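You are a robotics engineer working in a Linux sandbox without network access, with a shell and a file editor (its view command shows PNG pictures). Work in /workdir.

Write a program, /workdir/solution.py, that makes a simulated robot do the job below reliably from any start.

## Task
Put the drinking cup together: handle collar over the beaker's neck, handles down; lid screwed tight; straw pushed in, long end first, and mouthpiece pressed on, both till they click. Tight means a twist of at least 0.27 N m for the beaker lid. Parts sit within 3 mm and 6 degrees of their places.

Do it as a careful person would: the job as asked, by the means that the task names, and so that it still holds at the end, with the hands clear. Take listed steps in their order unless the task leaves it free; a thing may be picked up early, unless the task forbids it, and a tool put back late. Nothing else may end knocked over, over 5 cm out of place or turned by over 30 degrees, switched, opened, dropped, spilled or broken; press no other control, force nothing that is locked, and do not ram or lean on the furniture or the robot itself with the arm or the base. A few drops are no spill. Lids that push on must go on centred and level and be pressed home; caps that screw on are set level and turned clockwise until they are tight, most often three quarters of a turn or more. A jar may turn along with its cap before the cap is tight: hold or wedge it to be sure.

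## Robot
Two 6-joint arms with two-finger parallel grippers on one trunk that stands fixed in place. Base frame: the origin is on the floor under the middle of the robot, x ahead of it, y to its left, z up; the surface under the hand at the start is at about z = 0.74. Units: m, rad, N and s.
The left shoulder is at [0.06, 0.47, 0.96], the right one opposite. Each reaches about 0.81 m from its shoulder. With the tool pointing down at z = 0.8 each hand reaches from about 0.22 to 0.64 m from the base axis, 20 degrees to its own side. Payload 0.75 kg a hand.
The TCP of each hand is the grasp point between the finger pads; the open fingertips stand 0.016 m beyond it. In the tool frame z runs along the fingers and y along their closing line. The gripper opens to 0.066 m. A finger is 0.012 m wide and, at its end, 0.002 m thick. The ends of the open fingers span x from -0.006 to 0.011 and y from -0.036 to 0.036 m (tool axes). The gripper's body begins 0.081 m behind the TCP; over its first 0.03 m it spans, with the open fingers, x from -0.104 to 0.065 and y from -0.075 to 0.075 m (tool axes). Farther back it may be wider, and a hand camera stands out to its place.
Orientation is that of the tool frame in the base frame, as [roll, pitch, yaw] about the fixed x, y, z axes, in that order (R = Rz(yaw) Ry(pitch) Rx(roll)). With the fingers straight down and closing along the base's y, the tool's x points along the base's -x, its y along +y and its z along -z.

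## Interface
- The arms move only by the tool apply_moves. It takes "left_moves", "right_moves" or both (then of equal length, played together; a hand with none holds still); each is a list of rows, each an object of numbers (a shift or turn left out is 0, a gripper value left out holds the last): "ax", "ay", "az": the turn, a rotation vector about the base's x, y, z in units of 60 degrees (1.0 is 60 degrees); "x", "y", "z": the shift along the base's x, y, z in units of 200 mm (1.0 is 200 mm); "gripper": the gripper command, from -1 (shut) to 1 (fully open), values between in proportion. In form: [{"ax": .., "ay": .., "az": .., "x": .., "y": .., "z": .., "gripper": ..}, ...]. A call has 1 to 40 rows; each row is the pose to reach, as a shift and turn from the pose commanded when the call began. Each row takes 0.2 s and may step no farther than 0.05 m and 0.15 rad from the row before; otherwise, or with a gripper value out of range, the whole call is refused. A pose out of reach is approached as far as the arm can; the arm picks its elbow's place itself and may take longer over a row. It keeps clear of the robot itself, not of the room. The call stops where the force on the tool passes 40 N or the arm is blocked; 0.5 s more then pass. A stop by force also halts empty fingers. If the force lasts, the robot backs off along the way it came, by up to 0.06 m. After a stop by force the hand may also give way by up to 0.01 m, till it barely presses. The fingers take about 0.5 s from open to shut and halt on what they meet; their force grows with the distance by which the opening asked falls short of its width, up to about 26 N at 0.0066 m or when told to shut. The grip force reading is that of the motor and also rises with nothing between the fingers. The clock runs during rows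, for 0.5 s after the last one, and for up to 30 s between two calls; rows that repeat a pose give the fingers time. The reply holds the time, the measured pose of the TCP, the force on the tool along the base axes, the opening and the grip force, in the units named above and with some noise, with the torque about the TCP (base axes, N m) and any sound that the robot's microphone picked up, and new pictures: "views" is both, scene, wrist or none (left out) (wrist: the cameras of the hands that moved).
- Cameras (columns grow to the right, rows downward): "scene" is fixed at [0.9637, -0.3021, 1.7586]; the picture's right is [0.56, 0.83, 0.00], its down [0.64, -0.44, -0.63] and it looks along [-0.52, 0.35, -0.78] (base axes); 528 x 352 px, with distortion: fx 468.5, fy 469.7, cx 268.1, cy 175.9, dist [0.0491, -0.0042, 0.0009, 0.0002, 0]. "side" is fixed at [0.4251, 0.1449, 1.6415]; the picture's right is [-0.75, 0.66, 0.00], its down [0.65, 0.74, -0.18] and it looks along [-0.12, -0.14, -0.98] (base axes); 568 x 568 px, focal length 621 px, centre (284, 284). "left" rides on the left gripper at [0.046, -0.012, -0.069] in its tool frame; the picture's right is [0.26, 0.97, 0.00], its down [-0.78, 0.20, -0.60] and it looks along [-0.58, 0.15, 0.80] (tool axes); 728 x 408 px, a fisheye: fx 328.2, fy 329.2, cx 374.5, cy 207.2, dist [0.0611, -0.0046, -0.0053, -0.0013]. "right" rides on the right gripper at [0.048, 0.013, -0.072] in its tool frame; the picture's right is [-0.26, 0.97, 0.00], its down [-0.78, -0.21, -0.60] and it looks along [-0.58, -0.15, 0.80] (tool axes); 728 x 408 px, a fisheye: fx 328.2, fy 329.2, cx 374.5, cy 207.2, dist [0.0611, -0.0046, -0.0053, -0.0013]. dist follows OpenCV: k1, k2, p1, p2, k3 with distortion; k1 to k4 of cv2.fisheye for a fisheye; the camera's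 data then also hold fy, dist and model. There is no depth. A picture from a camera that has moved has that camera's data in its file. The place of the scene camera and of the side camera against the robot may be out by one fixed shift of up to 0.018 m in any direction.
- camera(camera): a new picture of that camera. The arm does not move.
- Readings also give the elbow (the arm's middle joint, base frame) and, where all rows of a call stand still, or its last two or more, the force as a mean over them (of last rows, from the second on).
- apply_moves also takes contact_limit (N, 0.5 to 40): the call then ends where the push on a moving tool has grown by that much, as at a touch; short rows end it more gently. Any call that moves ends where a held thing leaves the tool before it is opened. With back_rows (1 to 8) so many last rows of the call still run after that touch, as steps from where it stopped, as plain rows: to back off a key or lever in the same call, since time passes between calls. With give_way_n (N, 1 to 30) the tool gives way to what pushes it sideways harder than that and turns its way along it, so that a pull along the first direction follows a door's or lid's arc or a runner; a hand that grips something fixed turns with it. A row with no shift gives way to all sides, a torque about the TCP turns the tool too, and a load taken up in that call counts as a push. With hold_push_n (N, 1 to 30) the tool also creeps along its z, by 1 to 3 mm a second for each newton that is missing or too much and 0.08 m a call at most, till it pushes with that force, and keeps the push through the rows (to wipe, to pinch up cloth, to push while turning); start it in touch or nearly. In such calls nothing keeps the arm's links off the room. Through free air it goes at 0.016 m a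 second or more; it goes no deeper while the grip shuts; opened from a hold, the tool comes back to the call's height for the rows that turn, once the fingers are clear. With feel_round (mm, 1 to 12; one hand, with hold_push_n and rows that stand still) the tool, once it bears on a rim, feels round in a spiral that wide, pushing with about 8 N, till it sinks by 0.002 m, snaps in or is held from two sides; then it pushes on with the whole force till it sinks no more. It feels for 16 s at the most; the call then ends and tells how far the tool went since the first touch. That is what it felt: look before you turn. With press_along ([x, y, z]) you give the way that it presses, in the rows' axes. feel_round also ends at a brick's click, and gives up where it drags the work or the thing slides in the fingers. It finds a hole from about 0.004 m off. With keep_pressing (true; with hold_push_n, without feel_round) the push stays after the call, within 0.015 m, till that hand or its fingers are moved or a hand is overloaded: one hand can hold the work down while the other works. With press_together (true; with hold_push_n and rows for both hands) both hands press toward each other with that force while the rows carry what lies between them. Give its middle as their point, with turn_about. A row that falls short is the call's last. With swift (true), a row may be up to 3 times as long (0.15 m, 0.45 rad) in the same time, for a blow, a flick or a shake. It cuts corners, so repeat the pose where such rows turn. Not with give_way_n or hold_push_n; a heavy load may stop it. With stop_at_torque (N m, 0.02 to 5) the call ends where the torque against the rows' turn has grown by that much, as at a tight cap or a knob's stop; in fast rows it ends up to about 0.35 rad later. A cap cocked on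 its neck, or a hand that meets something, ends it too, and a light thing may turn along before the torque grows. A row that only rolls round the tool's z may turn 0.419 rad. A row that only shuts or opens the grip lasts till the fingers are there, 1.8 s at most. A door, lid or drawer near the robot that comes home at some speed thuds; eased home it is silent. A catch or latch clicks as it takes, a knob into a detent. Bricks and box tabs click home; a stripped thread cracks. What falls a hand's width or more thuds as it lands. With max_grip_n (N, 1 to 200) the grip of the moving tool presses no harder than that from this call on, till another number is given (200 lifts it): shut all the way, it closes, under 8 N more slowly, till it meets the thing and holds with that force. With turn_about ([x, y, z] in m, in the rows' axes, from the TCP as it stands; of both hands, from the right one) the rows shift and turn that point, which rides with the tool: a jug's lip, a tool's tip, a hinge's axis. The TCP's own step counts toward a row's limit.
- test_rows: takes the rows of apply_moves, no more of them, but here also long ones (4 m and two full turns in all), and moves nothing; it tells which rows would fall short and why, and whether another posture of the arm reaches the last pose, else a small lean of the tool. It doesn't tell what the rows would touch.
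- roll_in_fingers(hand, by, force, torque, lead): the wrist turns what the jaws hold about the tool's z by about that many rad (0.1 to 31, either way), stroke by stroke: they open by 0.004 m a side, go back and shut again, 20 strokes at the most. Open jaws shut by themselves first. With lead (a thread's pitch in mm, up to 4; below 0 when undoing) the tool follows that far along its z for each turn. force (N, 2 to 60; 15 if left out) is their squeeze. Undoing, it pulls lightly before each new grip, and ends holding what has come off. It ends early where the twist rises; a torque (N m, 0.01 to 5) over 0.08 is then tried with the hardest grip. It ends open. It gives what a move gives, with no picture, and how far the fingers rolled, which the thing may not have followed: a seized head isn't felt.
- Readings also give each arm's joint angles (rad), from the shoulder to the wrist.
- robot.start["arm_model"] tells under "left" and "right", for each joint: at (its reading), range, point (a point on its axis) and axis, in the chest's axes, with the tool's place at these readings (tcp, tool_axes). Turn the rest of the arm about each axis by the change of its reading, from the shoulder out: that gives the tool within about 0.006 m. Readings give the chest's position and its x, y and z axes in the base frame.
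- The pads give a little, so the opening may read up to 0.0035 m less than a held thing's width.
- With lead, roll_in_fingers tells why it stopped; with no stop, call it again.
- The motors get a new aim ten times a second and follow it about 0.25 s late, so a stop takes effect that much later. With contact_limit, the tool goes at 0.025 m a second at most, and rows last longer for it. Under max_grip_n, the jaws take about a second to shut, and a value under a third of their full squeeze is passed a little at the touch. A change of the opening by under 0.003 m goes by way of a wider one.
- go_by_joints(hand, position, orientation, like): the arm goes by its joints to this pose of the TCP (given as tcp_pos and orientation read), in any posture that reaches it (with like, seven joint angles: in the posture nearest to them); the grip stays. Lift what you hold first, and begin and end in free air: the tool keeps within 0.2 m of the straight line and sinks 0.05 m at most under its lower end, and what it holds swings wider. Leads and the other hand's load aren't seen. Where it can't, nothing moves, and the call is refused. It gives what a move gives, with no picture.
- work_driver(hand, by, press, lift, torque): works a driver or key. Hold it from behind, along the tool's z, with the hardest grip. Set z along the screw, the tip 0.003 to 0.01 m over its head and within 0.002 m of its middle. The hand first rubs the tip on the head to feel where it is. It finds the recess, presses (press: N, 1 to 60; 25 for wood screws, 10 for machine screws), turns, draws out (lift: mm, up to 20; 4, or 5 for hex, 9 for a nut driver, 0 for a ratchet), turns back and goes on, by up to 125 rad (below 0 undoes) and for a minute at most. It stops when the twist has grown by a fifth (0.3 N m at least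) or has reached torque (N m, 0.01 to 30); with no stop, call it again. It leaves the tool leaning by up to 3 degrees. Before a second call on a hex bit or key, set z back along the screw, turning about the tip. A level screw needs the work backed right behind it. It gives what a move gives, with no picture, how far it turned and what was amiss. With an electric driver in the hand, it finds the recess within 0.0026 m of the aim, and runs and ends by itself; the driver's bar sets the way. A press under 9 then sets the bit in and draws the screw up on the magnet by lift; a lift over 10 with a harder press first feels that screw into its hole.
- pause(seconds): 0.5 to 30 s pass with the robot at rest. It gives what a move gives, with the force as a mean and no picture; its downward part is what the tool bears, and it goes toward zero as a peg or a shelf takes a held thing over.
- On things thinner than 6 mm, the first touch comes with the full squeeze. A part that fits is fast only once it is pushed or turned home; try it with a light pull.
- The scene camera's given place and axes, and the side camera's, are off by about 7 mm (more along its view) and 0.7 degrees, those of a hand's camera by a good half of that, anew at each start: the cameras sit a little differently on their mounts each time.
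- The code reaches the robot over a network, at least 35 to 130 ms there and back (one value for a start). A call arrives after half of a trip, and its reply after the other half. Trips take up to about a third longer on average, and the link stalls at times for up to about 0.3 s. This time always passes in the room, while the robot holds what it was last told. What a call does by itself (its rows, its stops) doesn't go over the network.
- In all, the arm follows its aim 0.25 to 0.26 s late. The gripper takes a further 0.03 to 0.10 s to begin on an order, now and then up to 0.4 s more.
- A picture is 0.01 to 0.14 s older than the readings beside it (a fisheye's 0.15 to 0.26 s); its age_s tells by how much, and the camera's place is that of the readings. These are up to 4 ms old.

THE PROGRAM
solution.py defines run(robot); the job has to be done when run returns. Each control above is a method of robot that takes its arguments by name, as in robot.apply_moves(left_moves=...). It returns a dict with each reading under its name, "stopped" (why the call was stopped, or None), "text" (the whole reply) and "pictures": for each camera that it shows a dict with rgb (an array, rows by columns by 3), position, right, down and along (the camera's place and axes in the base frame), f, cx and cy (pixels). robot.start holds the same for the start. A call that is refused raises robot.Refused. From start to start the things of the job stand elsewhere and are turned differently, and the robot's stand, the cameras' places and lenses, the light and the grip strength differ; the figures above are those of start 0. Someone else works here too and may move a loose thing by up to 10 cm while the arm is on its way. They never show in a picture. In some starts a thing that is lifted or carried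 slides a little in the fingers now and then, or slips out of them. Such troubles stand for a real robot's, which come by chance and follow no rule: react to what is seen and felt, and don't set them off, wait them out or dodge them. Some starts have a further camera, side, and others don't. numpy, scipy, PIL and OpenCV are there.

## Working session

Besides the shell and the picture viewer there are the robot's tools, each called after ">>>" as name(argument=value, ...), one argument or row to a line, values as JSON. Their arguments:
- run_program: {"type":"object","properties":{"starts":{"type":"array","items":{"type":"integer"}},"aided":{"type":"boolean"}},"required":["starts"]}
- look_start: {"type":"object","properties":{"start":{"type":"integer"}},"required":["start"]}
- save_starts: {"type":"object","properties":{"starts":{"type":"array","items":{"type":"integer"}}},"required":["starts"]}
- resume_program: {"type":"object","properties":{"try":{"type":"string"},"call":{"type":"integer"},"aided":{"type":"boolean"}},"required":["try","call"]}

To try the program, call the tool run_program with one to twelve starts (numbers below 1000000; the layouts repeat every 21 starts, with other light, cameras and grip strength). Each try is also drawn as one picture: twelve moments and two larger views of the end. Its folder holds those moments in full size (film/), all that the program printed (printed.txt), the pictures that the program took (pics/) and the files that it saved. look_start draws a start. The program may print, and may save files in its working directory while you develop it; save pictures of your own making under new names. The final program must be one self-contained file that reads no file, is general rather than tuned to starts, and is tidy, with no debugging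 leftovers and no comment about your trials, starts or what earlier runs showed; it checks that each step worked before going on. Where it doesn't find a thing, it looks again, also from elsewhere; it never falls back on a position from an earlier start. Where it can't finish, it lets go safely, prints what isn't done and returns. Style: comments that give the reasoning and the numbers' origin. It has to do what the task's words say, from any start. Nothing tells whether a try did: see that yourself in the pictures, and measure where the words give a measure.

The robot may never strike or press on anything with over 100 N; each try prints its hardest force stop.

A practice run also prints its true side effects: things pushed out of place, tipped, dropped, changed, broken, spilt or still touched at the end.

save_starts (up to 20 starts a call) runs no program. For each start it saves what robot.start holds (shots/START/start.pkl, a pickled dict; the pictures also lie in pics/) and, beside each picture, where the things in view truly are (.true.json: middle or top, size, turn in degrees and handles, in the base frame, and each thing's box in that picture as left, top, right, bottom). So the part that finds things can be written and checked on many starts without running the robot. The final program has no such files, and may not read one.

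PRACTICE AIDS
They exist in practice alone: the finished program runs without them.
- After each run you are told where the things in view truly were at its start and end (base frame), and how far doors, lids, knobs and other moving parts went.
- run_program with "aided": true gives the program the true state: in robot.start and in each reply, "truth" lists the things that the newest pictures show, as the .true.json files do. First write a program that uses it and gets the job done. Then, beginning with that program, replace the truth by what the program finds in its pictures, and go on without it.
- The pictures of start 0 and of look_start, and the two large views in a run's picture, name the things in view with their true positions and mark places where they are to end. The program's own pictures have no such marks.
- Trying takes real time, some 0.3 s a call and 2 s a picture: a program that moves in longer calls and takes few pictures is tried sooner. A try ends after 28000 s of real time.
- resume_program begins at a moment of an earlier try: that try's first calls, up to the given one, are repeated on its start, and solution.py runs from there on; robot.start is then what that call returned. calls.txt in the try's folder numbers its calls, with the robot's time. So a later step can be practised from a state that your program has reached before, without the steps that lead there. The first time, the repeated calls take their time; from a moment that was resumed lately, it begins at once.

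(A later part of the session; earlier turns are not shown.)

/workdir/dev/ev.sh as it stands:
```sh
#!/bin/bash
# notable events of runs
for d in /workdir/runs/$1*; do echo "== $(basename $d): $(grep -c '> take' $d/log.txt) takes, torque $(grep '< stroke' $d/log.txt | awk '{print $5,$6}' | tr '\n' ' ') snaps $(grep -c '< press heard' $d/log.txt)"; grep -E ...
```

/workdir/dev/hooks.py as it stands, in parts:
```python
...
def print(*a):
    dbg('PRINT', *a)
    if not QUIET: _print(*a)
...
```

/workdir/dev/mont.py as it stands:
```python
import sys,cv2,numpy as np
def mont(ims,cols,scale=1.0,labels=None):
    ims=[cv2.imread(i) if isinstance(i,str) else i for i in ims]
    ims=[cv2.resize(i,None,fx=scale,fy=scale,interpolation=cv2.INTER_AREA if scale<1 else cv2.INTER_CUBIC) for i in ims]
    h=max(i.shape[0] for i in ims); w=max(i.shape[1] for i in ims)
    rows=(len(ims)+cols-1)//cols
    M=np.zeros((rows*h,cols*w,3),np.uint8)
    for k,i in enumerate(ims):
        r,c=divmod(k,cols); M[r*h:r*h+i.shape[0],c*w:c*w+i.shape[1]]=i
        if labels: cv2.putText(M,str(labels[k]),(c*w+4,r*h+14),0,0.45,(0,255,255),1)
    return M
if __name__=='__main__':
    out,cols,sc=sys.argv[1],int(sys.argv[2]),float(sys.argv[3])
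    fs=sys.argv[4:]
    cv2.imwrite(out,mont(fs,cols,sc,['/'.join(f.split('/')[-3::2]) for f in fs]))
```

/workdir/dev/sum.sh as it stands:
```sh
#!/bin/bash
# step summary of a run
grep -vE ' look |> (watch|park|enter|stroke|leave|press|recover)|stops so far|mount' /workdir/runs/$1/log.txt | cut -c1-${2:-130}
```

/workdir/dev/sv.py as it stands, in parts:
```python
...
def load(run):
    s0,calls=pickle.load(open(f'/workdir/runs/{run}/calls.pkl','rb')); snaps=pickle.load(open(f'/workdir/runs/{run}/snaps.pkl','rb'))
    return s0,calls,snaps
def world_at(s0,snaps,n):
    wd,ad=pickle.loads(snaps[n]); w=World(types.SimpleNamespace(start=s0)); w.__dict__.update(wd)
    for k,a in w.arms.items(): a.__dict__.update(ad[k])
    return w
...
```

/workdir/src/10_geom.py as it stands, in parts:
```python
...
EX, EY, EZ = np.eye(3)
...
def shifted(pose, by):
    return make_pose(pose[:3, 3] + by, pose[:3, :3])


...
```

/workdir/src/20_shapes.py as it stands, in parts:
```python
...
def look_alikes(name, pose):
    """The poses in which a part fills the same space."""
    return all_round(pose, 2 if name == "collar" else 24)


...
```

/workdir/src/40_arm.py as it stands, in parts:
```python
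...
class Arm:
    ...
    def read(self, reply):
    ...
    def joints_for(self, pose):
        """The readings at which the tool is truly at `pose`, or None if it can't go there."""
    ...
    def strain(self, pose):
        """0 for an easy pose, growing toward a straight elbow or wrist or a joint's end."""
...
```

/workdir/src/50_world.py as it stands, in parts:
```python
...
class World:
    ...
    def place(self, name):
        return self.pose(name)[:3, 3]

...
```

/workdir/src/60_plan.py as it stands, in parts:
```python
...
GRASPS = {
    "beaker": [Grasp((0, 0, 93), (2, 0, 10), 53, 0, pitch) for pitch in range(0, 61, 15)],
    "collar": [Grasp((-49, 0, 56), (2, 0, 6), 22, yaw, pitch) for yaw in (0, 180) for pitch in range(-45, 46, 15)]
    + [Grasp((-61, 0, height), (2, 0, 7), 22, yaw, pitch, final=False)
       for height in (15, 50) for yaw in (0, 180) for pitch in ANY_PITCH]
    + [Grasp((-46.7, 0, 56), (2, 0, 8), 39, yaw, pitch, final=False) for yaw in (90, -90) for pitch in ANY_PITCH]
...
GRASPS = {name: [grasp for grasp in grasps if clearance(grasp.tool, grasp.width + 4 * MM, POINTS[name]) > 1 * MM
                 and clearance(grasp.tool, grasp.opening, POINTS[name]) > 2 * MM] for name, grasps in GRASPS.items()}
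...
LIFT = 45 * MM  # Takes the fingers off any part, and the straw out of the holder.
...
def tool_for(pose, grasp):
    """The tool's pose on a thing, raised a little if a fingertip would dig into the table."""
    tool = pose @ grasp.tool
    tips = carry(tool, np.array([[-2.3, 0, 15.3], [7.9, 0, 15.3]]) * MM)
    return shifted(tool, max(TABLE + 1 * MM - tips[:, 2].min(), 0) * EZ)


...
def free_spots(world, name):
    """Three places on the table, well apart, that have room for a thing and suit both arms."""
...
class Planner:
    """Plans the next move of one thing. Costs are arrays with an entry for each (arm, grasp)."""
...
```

```bash
cd /workdir && cat src/70_job.py dev/hooks.py dev/drop.py dev/ed.py
```

```text
# ---------------------------------------------------------------------------------------------
# The job
# ---------------------------------------------------------------------------------------------

TIGHT = 0.37  # N m beyond the wrist's friction: the 0.27 asked for, and three times the reading's noise.
MOST_STEPS, MOST_SETBACKS = 60, 16  # With nothing amiss, the job takes about 15 steps.


class Job(Hands):
    def __init__(self, robot):
        super().__init__(robot)
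        self.fast = set()  # Parts that were felt to be tight or heard to click.
        self.twists = {arm: [0.1] for arm in self.arms}  # Read while the lid still ran freely.

    def on_cup(self, name, slack):
        """Whether a part is centred and level on the cup, at most `slack` over its seat."""
        if self.world.parents.get(name) != "beaker" or name in self.world.missing:
            return False
        pose = self.world.poses[name]
        middle = carry(pose, 100 * MM * EZ if name == "straw" else MOUTH[name])
        # A catch or a tight thread places a part more exactly than the pictures can measure it.
        doubt = 2.5 if name in self.fast else 1
        return (norm(middle[:2]) < doubt * 2.8 * MM and lean(pose) < doubt * 5 * DEG
                and -7 * MM < pose[2, 3] - SEAT[name] < doubt * slack)

    def undone(self):
        return [name for name in SEAT if not (self.on_cup(name, 2.5 * MM) and (name == "collar" or name in self.fast))]

    def in_hand(self):
        return [name for arm in self.arms for name in self.world.riders(arm.name)]

    def advance(self):
        """Does the next thing that the state of the parts calls for."""
        world, name = self.world, self.undone()[0]
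        blind = [arm for arm in self.arms if arm.mount is None]
        source = world.parents.get(name, "holder" if name in IN_HOLDER else None)
        lost = [thing for thing in ("beaker", source, name) if thing in world.missing]
        if blind:
            self.calibrate(blind[0])
        elif not self.surveyed:
            self.survey()
        elif lost:
            self.find(lost[0])
        elif self.in_hand():
            self.handle(self.in_hand()[0], to_cup=self.in_hand()[0] == name)
        elif world.parents.get("lid") != "beaker" and not self.well_placed():
            self.handle("beaker", to_cup=False)
        elif name != "collar" and self.on_cup(name, ENTRY[name] - SEAT[name] - 2 * MM):
            self.screw() if name == "lid" else self.press_again(name)
        else:
            self.handle(name, to_cup=True)
        if not self.undone():
            self.inspect()

    def well_placed(self):
        """Whether a hand can turn the lid from straight above, and the handles have room."""
        place = self.world.place("beaker")
        return (min(screwing_strain(arm, place) for arm in self.arms) < 1
                and elbow_room(obstacles(self.world, "beaker", *SEAT), place) > 55 * MM)

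    def handle(self, name, to_cup):
        """Takes a thing up, or if it is in a hand, brings it where it is to go."""
        planner = self.planner(name)
        plan = planner.to_cup() if to_cup else planner.to_table()
        if planner.held is None and plan.cost == np.inf:
            self.world.missing.add(name)  # Its pose may be misjudged.
            raise Setback(f"no hand can take the {name} as it lies")
        if planner.held is None:
            self.fast.discard(name)
            self.take(name, plan)
        elif plan.cost == np.inf:
            self.put_aside(name)
        elif plan.fitting:
            self.fit(name, plan.arm, plan.goal)
        else:
            self.set_down(name, plan.goal)

    def over_cup(self, name, height):
        """The tool's pose that has the part upright on the cup's axis, its underside at `height`."""
        part, cup = self.world.pose(name), self.world.pose("beaker")
        goal = make_pose(carry(cup, height * EZ), turn_onto(part[:3, 2], EZ) @ part[:3, :3])
        # The straw and the mouthpiece go into what is there, even if that is a little off the axis.
        below = {"straw": "lid", "mouthpiece": "straw"}.get(name, "beaker")
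        goal[:2, 3] = carry(self.world.pose(below), HEIGHT[below] * EZ)[:2]
        return goal @ inverse(self.world.poses[name])

    def look_at_cup(self, name):
        before = self.world.place("beaker")
        self.look_holding(name, *self.arms)
        if "beaker" in self.world.missing or norm(self.world.place("beaker") - before) > 20 * MM:
            raise Setback("the cup isn't where it was")

    def fit(self, name, arm, goal):
        """Lines a part up over the cup, with the other hand watching from the side, and lowers it."""
        world = self.world
        seat = goal @ inverse(world.poses[name])
        above = shifted(seat, (ENTRY[name] - SEAT[name] + 20 * MM) * EZ)
        # With the long straw, the hand's own camera sees the cup only from a little short of it.
        short = shifted(above, 60 * MM * unit(above[:3, 0] * [1, 1, 0])) if name == "straw" else above
        self.travel(arm, short if arm.strain(short) < arm.strain(above) + 1 else above)
        self.watch(self.other(arm), carry(goal, MOUTH[name] + (ENTRY[name] - SEAT[name]) * EZ), [seat, above, short])
        self.look_at_cup(name)
        arm.move(self.over_cup(name, ENTRY[name] + 18 * MM))
        arm.heard = ""
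        for _ in range(4):
            if self.enter(name, arm):
                break
            arm.move(self.over_cup(name, ENTRY[name] + 10 * MM), 5 * MM)
        else:
            raise Setback(f"the {name} won't go on")
        # The lid comes to rest on its thread, up to 5 mm over its seat.
        arm.move(self.over_cup(name, SEAT[name] + (3 * MM if name == "lid" else 0)), 4 * MM)
        if name in IN_HOLDER:
            self.press(name, arm)
        self.leave(name, arm, world.pose(name))

    def enter(self, name, arm):
        """Tries to start a part on its way; the arm's softness keeps a miss down to a few newtons."""
        world = self.world
        for look in range(4):
            self.look_at_cup(name)
            tool, mouth = self.over_cup(name, ENTRY[name] + 6 * MM), carry(world.poses[name], MOUTH[name])
            miss = carry(tool, mouth) - carry(arm.pose(), mouth)
            if look and norm(miss[:2]) < 0.6 * MM and lean(world.pose(name)) < 1.5 * DEG:
                break
            arm.settle(tool, mouth)
        depth = 7 * MM if name in ("lid", "mouthpiece") else 11 * MM
        arm.move(self.over_cup(name, ENTRY[name] - depth), 2.5 * MM)
        world.loosen(name, 2)
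        world.loosen("beaker", 2)
        self.look_at_cup(name)
        mouth = carry(world.pose(name), MOUTH[name]) - MOUTH[name] - world.place("beaker")
        return mouth[2] < ENTRY[name] - depth / 2 and norm(mouth[:2]) < 3 * MM and lean(world.pose(name)) < 6 * DEG

    def press(self, name, arm):
        """Presses harder step by step until the part clicks."""
        for aim in [arm.pressing(force) for force in (3, 6, 9, 12, 15, 18)]:
            if not ("snap" in arm.heard or "click" in arm.heard):
                arm.play([(arm.aim + aim) / 2, aim])
        if "snap" in arm.heard or "click" in arm.heard:
            self.fast.add(name)
        arm.play([arm.slack()])

    def press_again(self, name):
        """For a part that has found its place but hasn't clicked."""
        plan = self.planner(name).to_cup()
        if plan.cost == np.inf or not plan.fitting:
            raise Setback(f"no hand can press the {name} home")
        self.grip(name, plan.arm, plan.grasp, plan.start)
        plan.arm.heard = ""
        self.press(name, plan.arm)
        self.leave(name, plan.arm, self.world.pose(name))
        if self.on_cup(name, 1 * MM):  # It was home already, and its click went unheard.
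            self.fast.add(name)

    def leave(self, name, arm, pose):
        """Lets go of a part on the cup and looks where it has come to rest."""
        lever = 100 * MM * EZ if name == "straw" else MOUTH[name]
        self.world.put(name, pose, "beaker", spread(2 * MM, 2 * DEG, lever=lever))
        self.world.loosen("beaker", 3)
        self.let_go(arm)
        self.world.look(*self.arms)

    def screw(self):
        """One stroke on the lid, of up to five sixths of a turn."""
        world = self.world
        arm = min(self.arms, key=lambda arm: screwing_strain(arm, world.place("lid")))
        joints = arm.joints_for(arm.down(world.place("lid") + SCREWING.tool[:3, 3]))
        if joints is None:
            raise Setback("no hand can turn the lid")
        joints[5] = -2.7 * arm.side  # The wrist, wound back.
        tool = arm.pose_at(joints)
        self.travel(arm, shifted(tool, LIFT * EZ))
        self.watch(self.other(arm), world.place("lid"), all_round(tool, 12) + [arm.pose()])
        self.grip("lid", arm, SCREWING, tool @ inverse(SCREWING.tool))
        if self.stroke(arm):
            world.loosen("lid", 15)
            world.loosen("beaker", 3)
            world.look(*self.arms)
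            # A lid that jams askew gives a twist too, but stays high: then it is backed off again.
            if self.on_cup("lid", 2.5 * MM):
                self.fast.add("lid")
            else:
                arm.play([arm.slack(), np.r_[arm.slack()[:5], joints[5]]])
        self.leave("lid", arm, world.pose("lid"))

    def stroke(self, arm):
        """Turns the wrist clockwise till it reads TIGHT or is at its end.

        Pressing the cup on the table holds it: its foot grips with 0.03 N m for each newton. The
        twist read is what passes through the thread, so a cup that turns along can't fake it."""
        light, hard = arm.pressing(17), arm.pressing(28)
        arm.play(np.linspace(arm.aim, light, 4)[1:])
        roll, twist, stiff_steps = light[5], 0, 0
        while roll * arm.side < 2.55:
            stiff = twist > 0.12
            stiff_steps += stiff
            roll += (0.07 if stiff else 0.3) * arm.side
            # Two short steps take a held cup from snug to tight; if they don't, it slips.
            arm.play([np.r_[(hard if stiff_steps > 2 else light)[:5], roll]])
            if not stiff:
                self.twists[arm].append(arm.twist)
            twist = arm.twist - min(np.median(self.twists[arm]), 0.2)
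            if twist > TIGHT:
                arm.play([arm.aim] * 2)  # At rest the friction lets go, and the twist itself is left.
                if arm.twist > TIGHT - 0.03:
                    return True
        return False

    def recover(self):
        """After a setback: stops pressing, notes what has dropped and lifts the hands clear."""
        self.world.note_drops()
        for arm in self.arms:
            self.attempt(arm.swing)
            if not self.world.riders(arm.name) and arm.squeeze > 3:
                arm.jaws(min(arm.gap + 24 * MM, OPEN))
            if arm.pose()[2, 3] < TABLE + 0.16:
                arm.lift(30 * MM)

    def inspect(self):
        """Looks at the whole cup from both sides, with the hands off it."""
        top = self.world.place("beaker") + 0.1 * EZ
        for arm in sorted(self.arms, key=lambda arm: norm(arm.pose()[:3, 3] - top)):
            self.watch(arm, top, [self.other(arm).pose()])
        for name in SEAT:
            self.world.loosen(name, 5)
        self.world.look(*self.arms)

    def attempt(self, step, *arguments):
        """Runs a step and tells whether it went through."""
        try:
            step(*arguments)
        except (Setback, self.robot.Refused) as setback:
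            print("Setback:", setback)
            return False
        return True


def run(robot):
    job, setbacks = Job(robot), 0
    for _ in range(MOST_STEPS):
        if not job.undone() or setbacks == MOST_SETBACKS:
            break
        if not job.attempt(job.advance):
            setbacks += 1
            job.attempt(job.recover)
    for name in job.in_hand():
        job.attempt(job.put_aside, name)
    for arm in job.arms:
        job.attempt(job.park, arm)
    for name in job.undone():
        print(f"Not done: the {name} isn't fitted.")
# ---- dev hooks ----
import re, os, pickle, time, traceback
np.set_printoptions(precision=1, suppress=True, linewidth=200)
_LOG = open('log.txt', 'w'); _S = {'n': 0, 'truth': {}, 'time': 0}
TN = {'beaker': 'drinking beaker', 'collar': 'handle collar', 'lid': 'beaker lid', 'straw': 'valve straw', 'mouthpiece': 'mouthpiece', 'holder': 'straw holder'}
def dbg(*a):
    a = [f'{x:.2f}' if isinstance(x, float) else x for x in a]
    _print(f"[{_S['n']} {_S['time']:.0f}s]", re.sub(r'(?<=\S) +', ' ', ' '.join(map(str, a))).replace('[ ', '[').replace('array', ''), file=_LOG); _LOG.flush()
_print = print
def print(*a):
    dbg('PRINT', *a)
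    if not QUIET: _print(*a)
QUIET = True
class _Rec:
    def __init__(s, r):
        s._r = r; s.start = r.start; s.Refused = r.Refused; s.calls = []; s._note(r.start)
    def _note(s, rep):
        for t in rep.get('truth') or []: _S['truth'][t['name']] = _S.setdefault('all', {})[t['name'], str(t.get('centre'))] = dict(t, n=_S['n'])
        _S['time'] = rep.get('time', _S['time'])
    def __getattr__(s, k):
        def f(**kw):
            _S['n'] += 1
            try: rep = getattr(s._r, k)(**kw)
            except s.Refused as e:
                dbg('REFUSED', k, e); s.calls.append((k, kw, str(e))); raise
            s._note(rep)
            c = dict(rep); c['pictures'] = {n: dict(p, rgb=cv2.imencode('.png', p['rgb'])[1]) for n, p in (rep.get('pictures') or {}).items()}
            s.calls.append((k, kw, c))
            for l in rep['text'].splitlines():
                if k != 'camera' and not l.startswith(('time', 'left_', 'right_', 'chest', 'left joints', 'right joints')): dbg('  TEXT', k, l)
            return rep
        return f
def _overlay(pic, gs):
    im = pic.rgb[..., ::-1].astype(np.uint8).copy()
    cs, _ = cv2.findContours(np.isfinite(pic.blinds).astype(np.uint8), cv2.RETR_LIST, cv2.CHAIN_APPROX_NONE); cv2.drawContours(im, cs, -1, (0, 110, 0), 1)
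    for g, hid in zip(gs, covers(pic, gs)):
        T = pic.seen_from(g.world()); P, _ = pic.outline(SHAPES[g.name], T)
        for u in np.rint(pic.project(carry(T, P))).astype(int):
            if pic.within(u): im[u[1], u[0]] = (128, 0, 128) if hid[u[1], u[0]] else (0, 0, 255)
    return im
_look = World.look
def _look2(self, *arms, **kw):
    t0 = time.process_time(); out = _look(self, *arms, **kw); pics, gs = out
    os.makedirs('ov', exist_ok=True)
    for h, p in pics.items(): cv2.imwrite(f"ov/{_S['n']:04d}_{h}.jpg", _overlay(p, [gs[n] for n in self.poses]), [1, 92, cv2.IMWRITE_JPEG_SAMPLING_FACTOR, cv2.IMWRITE_JPEG_SAMPLING_FACTOR_444])
    s = ''
    for n in self.poses:
        g = gs[n]
        if g.expected:
            s += f' {n[:3]} {g.support}/{g.expected}'
            t = _S['truth'].get(TN[n])
            if t and t['n'] >= _S['n'] - 1: s += str(np.rint((middle_of(n, self.pose(n)) - t['centre']) * 1e3).astype(int)) + (f"t{t['tilt']}/{lean(self.pose(n))/DEG:.0f}" if t['tilt'] or lean(self.pose(n)) > DEG else '')
    dbg('look', ''.join(a.name[0] for a in arms), s, 'MISSING ' + str(self.missing) if self.missing else '', f'{time.process_time()-t0:.1f}s')
    SNAPS[_S['n']] = pickle.dumps(({k: v for k, v in self.__dict__.items() if k not in ('robot', 'arms', 'pictures')}, {n: {k: v for k, v in a.__dict__.items() if k not in ('robot', 'reply')} for n, a in self.arms.items()}))
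    return out
SNAPS = {}
def restore(robot, path, n):
    wd, ad = pickle.loads(pickle.load(open(f'/workdir/runs/{path}/snaps.pkl', 'rb'))[n])
    s0, calls = pickle.load(open(f'/workdir/runs/{path}/calls.pkl', 'rb'))
    robot.start = {**s0, **robot.pause(seconds=.5)}
    w = World(robot); w.__dict__.update(wd)
    for k, a in w.arms.items(): a.__dict__.update(ad[k])
    return w
World.look = _look2
_run = run
def run(robot):
    r = _Rec(robot)
    try: _run(r)
    except Exception:
        dbg(traceback.format_exc()); _print('CRASH', traceback.format_exc()[-300:])
    finally:
        if not os.environ.get('REPLAY'): pickle.dump((robot.start, r.calls), open('calls.pkl', 'wb')); pickle.dump(SNAPS, open('snaps.pkl', 'wb'))
def tr(n):
    t = _S['truth'].get(TN[n]); return t and f"{n[:3]}{np.rint(np.array(t['centre'][:2]) * 1e3)} y{t['yaw']:.0f} t{t['tilt']} z{t['foot_top_z'][0]*1e3-740:.0f}" + ('' if t['n'] >= _S['n'] - 1 else 'OLD')
def _trace(cls, *names):
    for nm in names:
        def mk(f, nm):
            def g(self, *a, **k):
                d = [x if isinstance(x, str) else x.name if isinstance(x, Arm) else f'{x.arm.name} c{x.cost:.1f} p{180-lean(x.grasp.tool)/DEG:.0f} w{x.grasp.width*1e3:.0f}' if isinstance(x, Plan) else '' for x in a]
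                dbg('>', nm, *d); r = f(self, *a, **k)
                if nm in ('enter', 'stroke', 'watch') and (nm != 'watch' or not r): dbg('<', nm, r, *([a[0].twist] if nm == 'stroke' else [tr(a[0])] if nm == 'enter' else []))
                if nm == 'leave': dbg('< leave', self.world.poses[a[0]][:3, 3] * 1e3, lean(self.world.poses[a[0]]) / DEG, tr(a[0]), tr('beaker'))
                if nm == 'press': dbg('< press', a[1].heard)
                if nm == 'take': dbg('< take gap', a[1].arm.gap * 1e3, 'lean', lean(self.world.pose(a[0])) / DEG)
                if nm == 'inspect': dbg('< inspect', *[f'{n[:3]}{self.world.poses[n][:3, 3] * 1e3}{lean(self.world.poses[n]) / DEG:.1f}' for n in SEAT])
                return r
            return g
        setattr(cls, nm, mk(getattr(cls, nm), nm))
_trace(Job, 'find', 'take', 'set_down', 'fit', 'enter', 'press', 'press_again', 'leave', 'screw', 'stroke', 'recover', 'inspect', 'watch', 'park', 'put_aside')
_trace(Planner, 'to_table')
_fm = find_mount
def find_mount(p, g):
    m, sh = _fm(p, g); dbg('mount', sh, difference(p[0].mount, m) * 1e3); return m, sh
MOST_STEPS, MOST_SETBACKS = 30, 7
# ---- practice only: drops each part once ----
DROPS = {'collar', 'lid', 'straw', 'mouthpiece', 'beaker'}
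_follow = Arm.follow
_init = Hands.__init__
def _init2(self, robot):
    _init(self, robot); Arm.world = self.world
    Arm.rng = np.random.default_rng(int(abs(sum(robot.start['left_tcp_pos'])) * 1e4))
    global MOST_STEPS, MOST_SETBACKS
    MOST_STEPS, MOST_SETBACKS = 50, 13
Hands.__init__ = _init2
def _follow2(self, poses, step):
    held = [n for n in self.world.riders(self.name) if n in DROPS]
    if held and len(poses) > 2:
        DROPS.discard(held[0]); k = min(int(self.rng.uniform(.2, 1.25) * len(poses)) + 1, len(poses))
        _follow(self, poses[:k], step); dbg('PRINT DROP', held[0], k, len(poses), self.world.place(held[0]) * 1e3)
        self.play([self.aim], min(self.gap + .005, OPEN)); self.jaws(0)
        raise Setback('dropped')
    _follow(self, poses, step)
Arm.follow = _follow2
import glob
def sub(f,a,b,cnt=1):
    f,=glob.glob(f'/workdir/src/{f}*.py') if f[0].isdigit() else [f]
    s=open(f).read(); assert a in s,(f,a); open(f,'w').write(s.replace(a,b,cnt))
def between(f,a,b,new):
    f,=glob.glob(f'/workdir/src/{f}*.py') if f[0].isdigit() else [f]
    s=open(f).read(); i=s.index(a); j=s.index(b,i+1) if b else len(s); open(f,'w').write(s[:i]+new+s[j:])
```

```bash
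cd /workdir && cat src/*.py > solution.py && dev/ev.sh 017 30; nproc; free -g | head -2
```

```text
== 017_start11: 16 takes, torque False -0.00 True 0.46  snaps 1
[32 46s] > set_down beaker 
[33 50s] PRINT DROP beaker 10 10 [296.4 60.7 767.4]
[35 52s] PRINT Setback: dropped
[39 57s] > find beaker
[56 82s] PRINT DROP collar 5 18 [572.1 60.5 778. ]
[58 84s] PRINT Setback: dropped
[62 88s] > find collar
[77 113s]   TEXT apply_moves stopped in row 11 (left hand): the held thing left the tool; the commanded pose is now the measured one
[77 113s] PRINT Setback: the left hand fell short: stopped in row 11 (left hand): the held thing left the tool; the commanded pose is now the measured
[81 117s] > find collar
[130 184s] PRINT DROP lid 4 10 [365.6 157.3 822.5]
[132 186s] PRINT Setback: dropped
[136 191s] > find lid
[262 351s] PRINT DROP straw 2 5 [317.5 -31.9 778.1]
[264 354s] PRINT Setback: dropped
[267 356s] > find straw
[334 440s] PRINT DROP mouthpiece 4 9 [332.8 -17.3 848.3]
[335 441s]   TEXT apply_moves heard: thud
[336 442s] PRINT Setback: dropped
[340 447s] > find mouthpiece
[349 461s] PRINT Setback: the fingers didn't get round the mouthpiece
[358 472s] PRINT Setback: the fingers didn't get round the mouthpiece
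[367 482s] PRINT Setback: the fingers didn't get round the mouthpiece
[376 493s] PRINT Setback: the fingers didn't get round the mouthpiece
[385 503s] PRINT Setback: the fingers didn't get round the mouthpiece
[394 514s] PRINT Setback: the fingers didn't get round the mouthpiece
[411 538s] PRINT Setback: the collar isn't in the fingers as it was
[414 543s] > put_aside collar
[414 543s] > set_down collar 
[416 546s] PRINT Setback: the collar isn't in the fingers as it was
== 017_start18: 4 takes, torque  snaps 0
[34 50s] > set_down beaker 
[35 52s] PRINT DROP beaker 3 7 [396.8 -24.6 767.8]
[37 54s] PRINT Setback: dropped
[41 58s] > find beaker
[60 89s] PRINT DROP collar 11 11 [393.7 -28.8 808. ]
[62 91s] PRINT Setback: dropped
[66 96s] > find collar
[75 117s] PRINT Setback: the collar isn't where it was
[90 160s] > find beaker
[96 179s]   TEXT apply_moves left hand out of reach, approached as far as the arm can: row 17 (row 17: the arm would meet the robot's body; short by 0
[96 179s] PRINT Setback: the left hand fell short: out of reach
[98 181s] > find beaker
[104 201s]   TEXT apply_moves left hand out of reach, approached as far as the arm can: row 17 (row 17: the arm would meet the robot's body; short by 
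[104 201s] PRINT Setback: the left hand fell short: out of reach
[106 202s] > find beaker
[114 227s]   TEXT apply_moves left hand out of reach, approached as far as the arm can: row 21 (row 21: the arm would meet the robot's body; short by 
[114 227s] PRINT Setback: the left hand fell short: out of reach
[116 229s] > find beaker
[124 254s]   TEXT apply_moves left hand out of reach, approached as far as the arm can: row 20 (row 20: the arm would meet the robot's body; short by 
[124 254s] PRINT Setback: the left hand fell short: out of reach
[126 255s] > find beaker
[132 275s]   TEXT apply_moves left hand out of reach, approached as far as the arm can: row 17 (row 17: the arm would meet the robot's body; short by 
[132 275s] PRINT Setback: the left hand fell short: out of reach
[134 277s] > find beaker
[142 302s]   TEXT apply_moves left hand out of reach, approached as far as the arm can: row 21 (row 21: the arm would meet the robot's body; short by 
[142 302s] PRINT Setback: the left hand fell short: out of reach
[144 303s] > find beaker
[150 323s]   TEXT apply_moves left hand out of reach, approached as far as the arm can: row 17 (row 17: the arm would meet the robot's body; short by 
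[150 323s] PRINT Setback: the left hand fell short: out of reach
[152 325s] > find beaker
== 017_start2: 9 takes, torque False 0.05 True 0.54  snaps 2
[35 58s] PRINT DROP collar 9 14 [483.5 118.1 864.2]
[36 60s]   TEXT apply_moves heard: thud
[37 61s] PRINT Setback: dropped
[40 64s] > find collar
[109 150s] PRINT DROP lid 8 8 [385.1 144.8 856.9]
[111 152s] PRINT Setback: dropped
[115 157s] > find lid
[210 292s] PRINT DROP straw 9 9 [405.7 206.7 871.3]
[211 293s]   TEXT apply_moves heard: thud
[212 295s] PRINT Setback: dropped
[215 298s] > find straw
[230 321s] > press_again straw
[233 326s] PRINT Setback: the straw isn't where it was
[235 329s] > find straw
[242 344s] PRINT Setback: the straw isn't where it was
[244 347s] > find straw
[251 365s] PRINT Setback: the straw isn't where it was
[253 367s] > find straw
[267 395s] PRINT Setback: the straw isn't where it was
[269 398s] > find straw
[331 479s] PRINT DROP mouthpiece 9 9 [386.9 149.7 909.8]
[333 482s] PRINT Setback: dropped
== 017_start3: 23 takes, torque  snaps 0
[35 54s] PRINT DROP collar 7 12 [497.4 98.3 824.6]
[37 57s] PRINT Setback: dropped
[41 61s] > find collar
[54 95s] > set_down collar 
[73 146s] > set_down collar 
[91 184s] > set_down collar 
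[109 220s] > set_down collar 
[127 254s] > set_down collar 
[146 291s] > set_down collar 
[164 332s] > set_down collar 
[183 376s] > set_down collar 
[202 422s] > set_down collar 
[220 462s] > set_down collar 
[238 503s] > set_down collar 
[257 548s] > set_down collar 
[279 600s] > set_down collar 
[297 650s] > set_down collar 
[316 701s] > set_down collar 
[337 753s] > set_down collar 
[355 800s] > set_down collar 
[373 842s] > set_down collar 
[391 879s] > set_down collar 
[409 917s] > set_down collar 
[427 955s] > set_down collar 
[447 995s] > set_down collar 
[457 1018s] PRINT Not done: the collar isn't fitted.
[457 1018s] PRINT Not done: the lid isn't fitted.
[457 1018s] PRINT Not done: the straw isn't fitted.
[457 1018s] PRINT Not done: the mouthpiece isn't fitted.
== 017_start6: 1 takes, torque  snaps 0
[25 41s] PRINT Setback: the collar isn't where it was
[28 47s] PRINT Setback: no hand can take the collar as it lies
[31 63s] > find collar
[33 66s] PRINT Setback: no hand can take the collar as it lies
[35 84s] > find collar
[37 86s] PRINT Setback: no hand can take the collar as it lies
[39 103s] > find collar
[41 104s] PRINT Setback: no hand can take the collar as it lies
[43 121s] > find collar
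[45 122s] PRINT Setback: no hand can take the collar as it lies
[47 139s] > find collar
[49 141s] PRINT Setback: no hand can take the collar as it lies
[51 157s] > find collar
[53 159s] PRINT Setback: no hand can take the collar as it lies
[55 171s] > find collar
[57 172s] PRINT Setback: no hand can take the collar as it lies
[59 184s] > find collar
[61 185s] PRINT Setback: no hand can take the collar as it lies
[63 195s] > find collar
[65 196s] PRINT Setback: no hand can take the collar as it lies
[67 206s] > find collar
[69 207s] PRINT Setback: no hand can take the collar as it lies
[71 218s] > find collar
[73 220s] PRINT Setback: no hand can take the collar as it lies
[77 236s] PRINT Not done: the collar isn't fitted.
[77 236s] PRINT Not done: the lid isn't fitted.
[77 236s] PRINT Not done: the straw isn't fitted.
[77 236s] PRINT Not done: the mouthpiece isn't fitted.
== 017_start9: 11 takes, torque False 0.04 True 0.55  snaps 0
[35 56s] PRINT DROP collar 15 18 [316.7 -35.4 865.1]
[37 58s] PRINT Setback: dropped
[40 61s] > find collar
[60 108s] > set_down collar 
[75 148s] PRINT Setback: the collar isn't where it was
[89 168s]   TEXT apply_moves stopped in row 5 (left hand): the held thing left the tool; the commanded pose is now the measured one
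[89 168s] PRINT Setback: the left hand fell short: stopped in row 5 (left hand): the held thing left the tool; the commanded pose is now the measured 
[93 172s] > find collar
[147 238s] PRINT Setback: the lid isn't where it was
[164 262s] PRINT DROP lid 7 16 [401.5 94.4 777.4]
[166 264s] PRINT Setback: dropped
[170 269s] > find lid
[176 285s] PRINT Setback: the lid isn't where it was
[335 482s] PRINT DROP straw 5 7 [237.6 24.1 783.5]
[337 484s] PRINT Setback: dropped
[340 487s] > find straw
[347 497s] PRINT Setback: no hand can take the straw as it lies
[349 506s] > find straw
[356 516s] PRINT Setback: no hand can take the straw as it lies
[358 524s] > find straw
[365 536s] PRINT Setback: the straw isn't where it was
[367 539s] > find straw
[371 546s] PRINT Setback: no hand can take the straw as it lies
[373 555s] > find straw
[375 557s] > press_again straw
[377 562s] PRINT Setback: the straw isn't where it was
[379 564s] > find straw
[383 570s] PRINT Setback: no hand can take the straw as it lies
[387 587s] PRINT Not done: the straw isn't fitted.
[387 587s] PRINT Not done: the mouthpiece isn't fitted.
2
               total        used        free      shared  buff/cache   available
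Mem:               3           0           3           0           0           3
```

```bash
cd /workdir && cat dev/sv.py dev/ds.py dev/pl.py dev/crop.py dev/calls.py; dev/sum.sh 017_start6 | head -20; grep look runs/017_start6/log.txt | head -12 | cut -c1-200
```

```text
# survey pictures of a run, offline
import sys,pickle,glob,time,types,re
sys.path.insert(0,'/workdir/dev')
exec(''.join(open(f).read() for f in sorted(glob.glob('/workdir/src/*.py'))))
from lay import things
from mont import mont
np.set_printoptions(precision=3,suppress=True,linewidth=200)
def load(run):
    s0,calls=pickle.load(open(f'/workdir/runs/{run}/calls.pkl','rb')); snaps=pickle.load(open(f'/workdir/runs/{run}/snaps.pkl','rb'))
    return s0,calls,snaps
def world_at(s0,snaps,n):
    wd,ad=pickle.loads(snaps[n]); w=World(types.SimpleNamespace(start=s0)); w.__dict__.update(wd)
    for k,a in w.arms.items(): a.__dict__.update(ad[k])
    return w
def data_at(calls,n):
    (h,p),=calls[n-1][2]['pictures'].items(); return h,dict(p,rgb=cv2.imdecode(p['rgb'],1))
def survey(run,count=6):
    s0,calls,snaps=load(run); ns=sorted(snaps)[:count]; W=world_at(s0,snaps,ns[-1]); views=[]
    for n in ns:
        w=world_at(s0,snaps,n); h,d=data_at(calls,n); views.append((W.arms[h],w.picture(w.arms[h],d),w.arms[h].joints))
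    return W,views
# dataset of looks: yields (run, n, world, pictures, guesses, ok names)
exec(open('/workdir/dev/sv.py').read())
TN = {'beaker': 'drinking beaker', 'collar': 'handle collar', 'lid': 'beaker lid', 'straw': 'valve straw', 'mouthpiece': 'mouthpiece', 'holder': 'straw holder'}
def looks(run,every=1,only=None):
    s0,calls,snaps=load(run)
    for n in sorted(snaps)[::every]:
        if only and n not in only: continue
        w=world_at(s0,snaps,n); pics={}; T={}
        for m in (n-1,n):
            if calls[m-1][0]=='camera' and (m==n or (m not in snaps and calls[m-1][1]['camera'] in w.arms)):
                h,d=data_at(calls,m); pics[h]=w.picture(w.arms[h],d); pics[h].carrier,=independent((w.arms[h].pose(),spread(0,0),None)); pics[h].data=d
                T.update({t['name']:t for t in calls[m-1][2].get('truth') or []})
        gs=independent(*[(w.pose(k),spread(0,0),k) for k in w.poses])
        ok={k for k in w.poses if TN[k] in T and norm(middle_of(k,w.pose(k))-T[TN[k]]['centre'])<.011}
        yield n,w,pics,gs,ok
import sys,pickle,glob,time,types
sys.path.insert(0,'/workdir/dev')
exec(''.join(open(f).read() for f in sorted(glob.glob('/workdir/src/*.py'))))
from lay import things
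TN = {'beaker': 'drinking beaker', 'collar': 'handle collar', 'lid': 'beaker lid', 'straw': 'valve straw', 'mouthpiece': 'mouthpiece', 'holder': 'straw holder'}
def true_world(s):
    r=types.SimpleNamespace(start=pickle.load(open(f'/workdir/shots/{s}/start.pkl','rb')))
    w=World(r); T={t['name']:t for t in things(s)}
    for n in('beaker','collar','lid'): w.put(n,resting(n,T[TN[n]]['centre'],T[TN[n]]['yaw']*DEG),None,on_table(0,0))
    yaw=bearing(np.subtract(T['mouthpiece']['centre'],T['valve straw']['centre']))
    w.put('holder',resting('holder',T['straw holder']['centre'],yaw),None,on_table(0,0))
    for n,p in IN_HOLDER.items(): w.put(n,w.pose('holder')@make_pose(p),'holder',on_table(0,0))
    cl=[]
    for t in things(s):
        if t['name'] in('tumbler','travel mug','foam ball'):
            h={'tumbler':92,'travel mug':175,'foam ball':62}[t['name']]; r=30 if 'ball' in t['name'] else 41
            cl.append(thinned(np.vstack(lathe([(r,0),(r,h),(11,h)])))+[*t['centre'][:2],TABLE])
    return w,np.vstack(cl)

def show(p): return f'{p.cost:.1f}'+(f' {p.arm.name[0]} p{180-lean(p.grasp.tool)/DEG:.0f} w{p.grasp.width*1e3:.0f}'+('' if p.fitting else f' STOP{lean(p.goal)/DEG:.0f}') if p.cost<np.inf else '')
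if __name__=='__main__':
  for s in range(21):
    w,w.clutter=true_world(s); t0=time.time(); place=w.place('beaker')
    o=f'{s:2d} st{min(screwing_strain(a,place) for a in w.arms.values()):.1f} room{elbow_room(obstacles(w,"beaker",*SEAT),place)*1e3:.0f}'
    for n in SEAT:
        p=Planner(w,n).to_cup(); o+=f' | {n[:3]} '+show(p)
        w.put(n,p.goal if p.fitting else shifted(w.pose('beaker'),SEAT[n]*EZ),'beaker',on_table(0,0))
    print(o,f'{time.time()-t0:.1f}s')
# crop.py run:n:name ...   zoomed crops with edge verdicts
exec(open('/workdir/dev/ds.py').read())
ims=[];lab=[]
for a in sys.argv[1:]:
    run,n,name=a.split(':'); run=run.replace('/','_start'); name,=[k for k in SHAPES if k.startswith(name)]
    for n,w,pics,gs,ok in looks(run,1,[int(n)]):
        for h,p in pics.items():
            g,hid=[x for x in zip(gs,covers(p,gs)) if x[0].name==name][0]
            pose=p.seen_from(g.world()); P,N=p.outline(SHAPES[name],pose)
            if not len(P): continue
            U=p.project(carry(pose,P)); free=~hid[tuple(np.rint(U).astype(int).T[::-1])]; off,f,d=p.edges(name,U,N,2)
            if free.sum()<5: continue
            lo=np.maximum(U.min(0)-25,0).astype(int); hi=(U.max(0)+25).astype(int); c=p.rgb[lo[1]:hi[1],lo[0]:hi[0],::-1].astype(np.uint8); k=330/max(c.shape)
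            c=cv2.resize(c,None,fx=k,fy=k,interpolation=cv2.INTER_CUBIC)
            for u,fr,ff,dd in zip(U,free,f&(abs(off)<1.3),d):
                if fr: cv2.circle(c,tuple(((u-lo+.5)*k).astype(int)),1,(0,255,0) if ff else (255,128,0) if dd else (0,0,255),-1)
            ims.append(c); lab.append(a+h[0])
cv2.imwrite('/tmp/a.png',mont(ims,4,1,lab))
import sys,pickle,numpy as np
s0,calls=pickle.load(open(f'/workdir/runs/{sys.argv[1]}/calls.pkl','rb'))
names=sys.argv[4].split(',') if len(sys.argv)>4 else []
for n in range(int(sys.argv[2]),int(sys.argv[3])+1):
    k,kw,r=calls[n-1]; h=kw.get('hand') or kw.get('camera') or next(iter(kw)).split('_')[0]
    if h not in('left','right'): continue
    o=f'{n} {k[:5]} {h[0]} '+(f"{len(kw[h+'_moves'])}r " if k=='apply_moves' else f"to {np.round(kw['position'],3)} {np.round(np.delete(kw['like'],2),2)} " if k[0]=='g' else '')
    if isinstance(r,str): print(o,r); continue
    if k!='camera': o+=f"t{r['time']:.1f} {np.rint(np.array(r[h+'_tcp_pos'])*1e3).astype(int)} q{np.round(np.delete(r[h+'_joint angles'],2),2)} F{np.rint(r[h+'_contact_force']).astype(int)} g{r[h+'_finger_gap']*1e3:.1f}/{r[h+'_grip_force']:.0f} "
    else: o+=' '.join(f"{t['name'].split()[-1]}{t['centre']} y{t['yaw']} t{t['tilt']}" for t in r.get('truth') or [] if t['name'].split()[-1] in names and t['name']!='lid')
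    o+=' '.join(l for l in r['text'].splitlines() if k!='camera' and not l.startswith(('time','left_','right_','chest','left joints','right joints','force stops')))
    print(' '.join(o.split()))
[22 33s] > take collar left c2.2 p30 w22
[25 41s] PRINT Setback: the collar isn't where it was
[28 47s] > to_table 
[28 47s] PRINT Setback: no hand can take the collar as it lies
[31 63s] > find collar
[33 66s] > to_table 
[33 66s] PRINT Setback: no hand can take the collar as it lies
[35 84s] > find collar
[37 86s] > to_table 
[37 86s] PRINT Setback: no hand can take the collar as it lies
[39 103s] > find collar
[41 104s] > to_table 
[41 104s] PRINT Setback: no hand can take the collar as it lies
[43 121s] > find collar
[45 122s] > to_table 
[45 122s] PRINT Setback: no hand can take the collar as it lies
[47 139s] > find collar
[49 141s] > to_table 
[49 141s] PRINT Setback: no hand can take the collar as it lies
[51 157s] > find collar
[7 5s] look l bea 105/105[1 7 0] col 120/122[1 11 0] lid 71/71[-8 9 0]t0/180 hol 60/61[3 6 -4] str 32/36[2 7 0] mou 26/30[3 7 0] 2.6s
[14 16s] look r col 92/96[-2 3 0] hol 71/74[-1 2 -4] str 23/26[-2 3 0] mou 29/29[-2 2 0] 0.3s
[16 23s] look l bea 104/104[-2 2 0] col 51/51[-1 1 0] lid 83/107[-7 2 0]t0/180 hol 46/46[-2 2 -4] str 78/95[-2 3 0] mou 7/7[-3 3 0] 0.3s
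[18 27s] look l bea 53/54[-2 1 0] col 110/110[-1 1 0] lid 32/32[-8 6 0]t0/180 hol 49/58[-1 1 -4] str 64/71[-2 2 0] mou 11/13[-2 2 1] 0.3s
[20 29s] look r bea 107/107[-2 -1 0] col 126/134[-3 -2 0] str 3/7[-3 0 0] 0.4s
[22 33s] look r bea 37/37[-3 -1 0] hol 77/77[-3 0 -4] str 73/75[-3 0 0] mou 28/28[-3 0 0] 0.3s
[25 41s] look l col 211/219[-1 -6 0] 2.2s
[33 66s] look l col 158/159[-1 -4 0] 1.8s
[37 86s] look l col 156/157[-3 -5 0] 1.7s
[41 104s] look l col 157/158[-2 -5 0] 1.6s
[45 122s] look l col 157/159[-1 -6 0] 1.8s
[49 141s] look l col 157/158[-2 -6 0] 1.6s
```

```bash
cd /workdir && ls runs/017_start6 runs/017_start6/film; ls runs/017_start6/*.png
```

```text
runs/017_start6:
calls.pkl
calls.txt
film
film.png
log.txt
ov
pics
printed.txt
snaps.pkl
solution.py

runs/017_start6/film:
00_0s.png
01_13s.png
02_29s.png
03_40s.png
04_61s.png
05_84s.png
06_120s.png
07_156s.png
08_183s.png
09_194s.png
10_218s.png
11_236s.png
runs/017_start6/film.png
```

```bash
cd /workdir && export OMP_NUM_THREADS=1 && cat > /tmp/d1.py <<'E'
exec(open('/workdir/dev/sv.py').read())
s0,calls,snaps=load('017_start6'); w=world_at(s0,snaps,33)
print(w.pose('collar'), w.place('beaker'), w.place('holder'), w.place('lid'))
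t0=time.time(); P=Planner(w,'collar'); print(time.time()-t0)
for i in np.argsort(P.taking)[:10]:
    a,g=P.holds[i]; print(a.name, round(P.taking[i],1), g.width, (g.tool[:3,3]*1e3).round(), g.tool[:3,2].round(2), g.cost)
print(len(GRASPS['collar']))
for g in GRASPS['collar']:
  for pose in look_alikes('collar',w.pose('collar')):
    tool=tool_for(pose,g)
    for a in w.arms.values():
      if a.strain(tool)<np.inf: print(a.name,g.width,(g.tool[:3,3]*1e3).round(), g.tool[:3,2].round(2),round(a.strain(tool),1),round(a.strain(shifted(tool,LIFT*EZ)),1),a.joints_for(tool))
print(w.arms['left'].limits)
print(free_spots(w,'collar'))
E
python3 /tmp/d1.py
```

```text
[[-0.563 -0.827 -0.     0.712]
 [ 0.827 -0.563  0.     0.075]
 [-0.     0.     1.     0.74 ]
 [ 0.     0.     0.     1.   ]] [0.39  0.045 0.74 ] [ 0.321 -0.059  0.74 ] [0.488 0.127 0.766]
0.023577451705932617
left inf 0.022 [-46.   0.  61.] [-0.26  0.   -0.97] 0.16666666666666666
left inf 0.022 [-47.   0.  62.] [ 0.  0. -1.] 0.0
left inf 0.022 [-49.   0.  62.] [ 0.26  0.   -0.97] 0.16666666666666666
left inf 0.022 [-50.   0.  62.] [ 0.5   0.   -0.87] 0.3333333333333333
left inf 0.022 [-52.   0.  62.] [ 0.71  0.   -0.71] 0.5
left inf 0.022 [-55.   0.  59.] [ 0.71 -0.   -0.71] 1.5
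left inf 0.022 [-54.   0.  60.] [ 0.5  -0.   -0.87] 1.3333333333333333
left inf 0.022 [-52.   0.  61.] [ 0.26 -0.   -0.97] 1.1666666666666667
left inf 0.022 [-51.   0.  62.] [-0.  0. -1.] 1.0
left inf 0.022 [-49.   0.  62.] [-0.26  0.   -0.97] 1.1666666666666667
104
left 0.022 [-66.   0.  55.] [ 0.87  0.   -0.5 ] 0.9 0.7 [ 0.332  1.098  0.982  1.456  0.562 -1.687]
left 0.022 [-68.   0.  52.] [ 0.87 -0.   -0.5 ] 1.0 0.8 [0.332 1.097 1.001 1.491 0.554 1.415]
[[-3.054  3.054]
 [-1.815  1.222]
 [ 0.035  3.107]
 [-3.054  3.054]
 [-1.833  2.199]
 [-3.054  3.054]]
[array([0.28, 0.12]), array([ 0.44, -0.08]), array([0.36, 0.18])]
```

View /workdir/runs/017_start6/film.png

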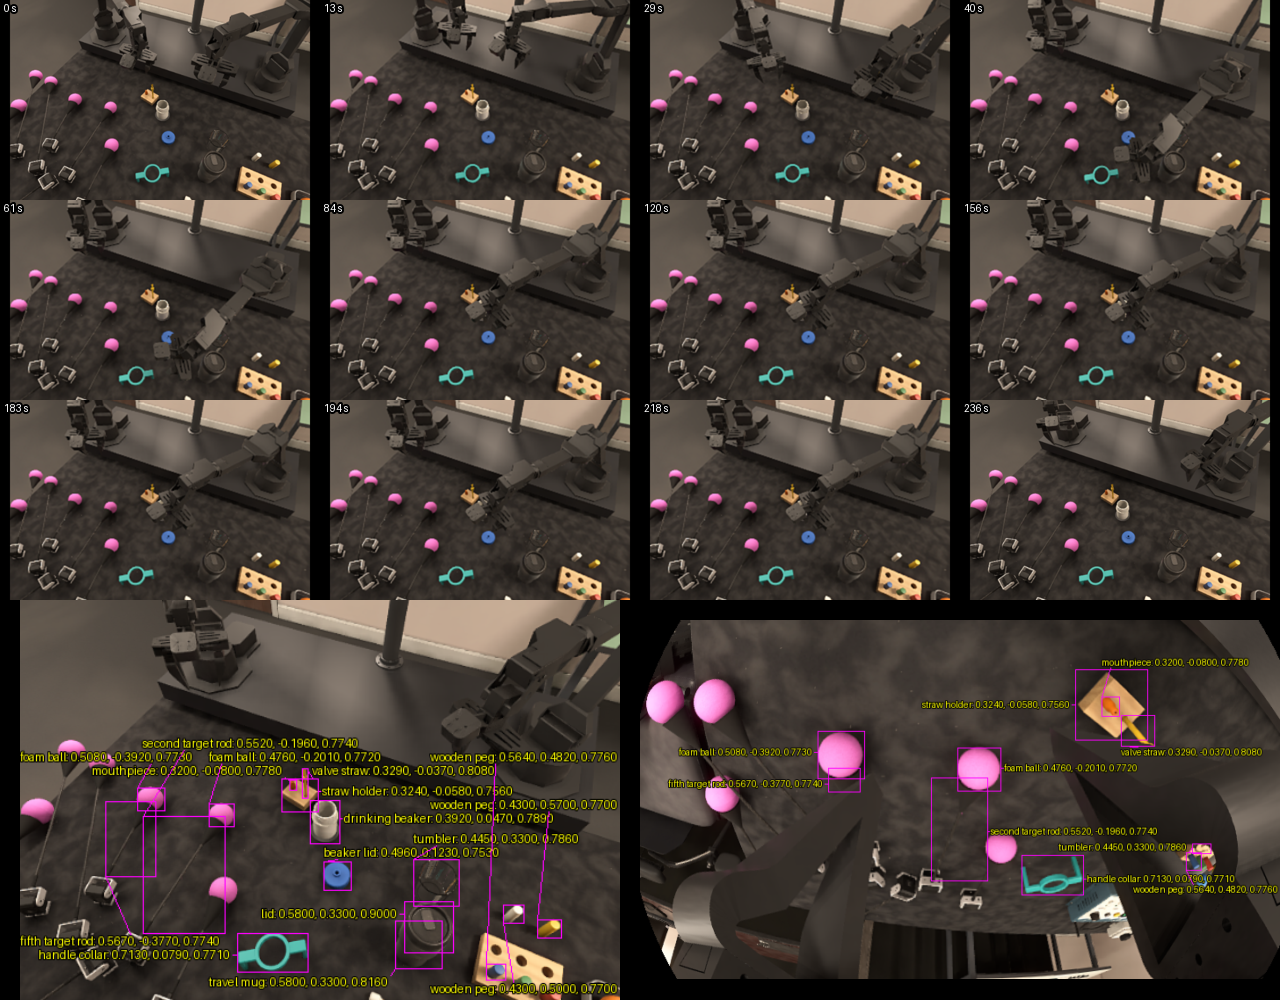

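```bash
cd /workdir && grep -v 'stops so far' runs/017_start3/log.txt | sed -n '14,62p' | cut -c1-170
```

```text
[25 41s] look l col 332/334[1 -1 0] hol 19/19 0.3s
[27 43s] look l col 345/348[1 -1 0] hol 11/11 0.3s
[30 46s] look l col 341/353[1 -1 0] 0.3s
[34 50s] look l col 197/201[1 -1 0] hol 13/13 0.3s
[34 50s] < take gap 20.80 lean 0.24
[34 50s] > fit collar left 
[35 54s] PRINT DROP collar 7 12 [497.4 98.3 824.6]
[37 57s] PRINT Setback: dropped
[37 57s] > recover
[41 61s] > find collar
[41 61s] > watch left 
[43 64s] look l bea 108/108[1 1 0] col 58/58[0 1 0]t65/65 lid 62/65[-4 1 0]t0/180 hol 75/75[0 0 -4] str 63/70[1 0 0] mou 1/1[1 0 0] 2.7s
[43 64s] > to_table 
[43 64s] > take collar left c37.5 p90 w10
[46 85s] look l bea 106/131[1 1 0] col 435/448[1 0 0]t65/65 lid 145/149[2 0 0] 1.8s
[48 88s] look l bea 123/145[1 1 0] col 479/504[1 0 0]t65/65 lid 157/157[1 0 0] 0.3s
[51 91s] look l bea 112/137[0 1 0] col 445/460[1 0 0]t65/65 lid 114/114[1 0 0] 0.4s
[54 95s] look l bea 109/113[1 1 0] col 361/380[1 0 -1]t66/65 lid 28/28[1 0 0] 0.3s
[54 95s] < take gap 8.90 lean 65.29
[54 95s] > to_table 
[54 95s] > set_down collar 
[56 114s] look l bea 34/34[1 1 0] col 353/381[1 1 1]t66/66 hol 1/1[0 0 -4] 0.3s
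[63 123s] look l col 470/479[0 1 0]t65/65 hol 23/23[0 1 -4] 0.2s
[63 123s] > to_table 
[63 123s] > take collar left c32.2 p90 w10
[65 137s] look l col 281/427[1 1 0]t65/65 hol 40/44[-2 5 -4] 0.7s
[67 139s] look l col 490/504[1 0 0]t65/65 0.3s
[70 142s] look l col 438/464[1 1 0]t65/65 0.3s
[73 146s] look l bea 41/41[0 2 0] col 342/366[0 2 -1]t65/65 hol 33/33[-1 2 -4] 0.3s
[73 146s] < take gap 8.80 lean 64.78
[73 146s] > to_table 
[73 146s] > set_down collar 
[75 160s] look l col 341/367[0 0 1]t66/65 hol 24/24[-1 2 -4] str 3/3[0 2 0] 0.2s
[81 167s] look l col 467/474[0 2 0]t65/65 0.2s
[81 167s] > to_table 
[81 167s] > take collar left c33.7 p90 w10
[83 176s] look l col 242/412[0 1 0]t65/65 0.3s
[85 178s] look l col 495/510[1 2 0]t65/65 0.1s
[88 181s] look l col 433/464[0 2 0]t65/65 0.1s
[91 184s] look l col 355/377[0 2 -1]t65/65 hol 24/24[-1 1 -4] str 1/2[0 1 0] 0.1s
[91 184s] < take gap 8.90 lean 64.95
[91 184s] > to_table 
[91 184s] > set_down collar 
[93 194s] look l col 362/383[0 1 0]t66/66 hol 23/24[-1 3 -4] 0.1s
[99 201s] look l col 453/467[0 2 0]t65/65 0.2s
[99 201s] > to_table 
[99 201s] > take collar left c34.1 p90 w10
[101 212s] look l col 285/415[0 2 0]t65/65 0.4s
[103 214s] look l col 486/506[0 2 0]t65/65 0.2s
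```

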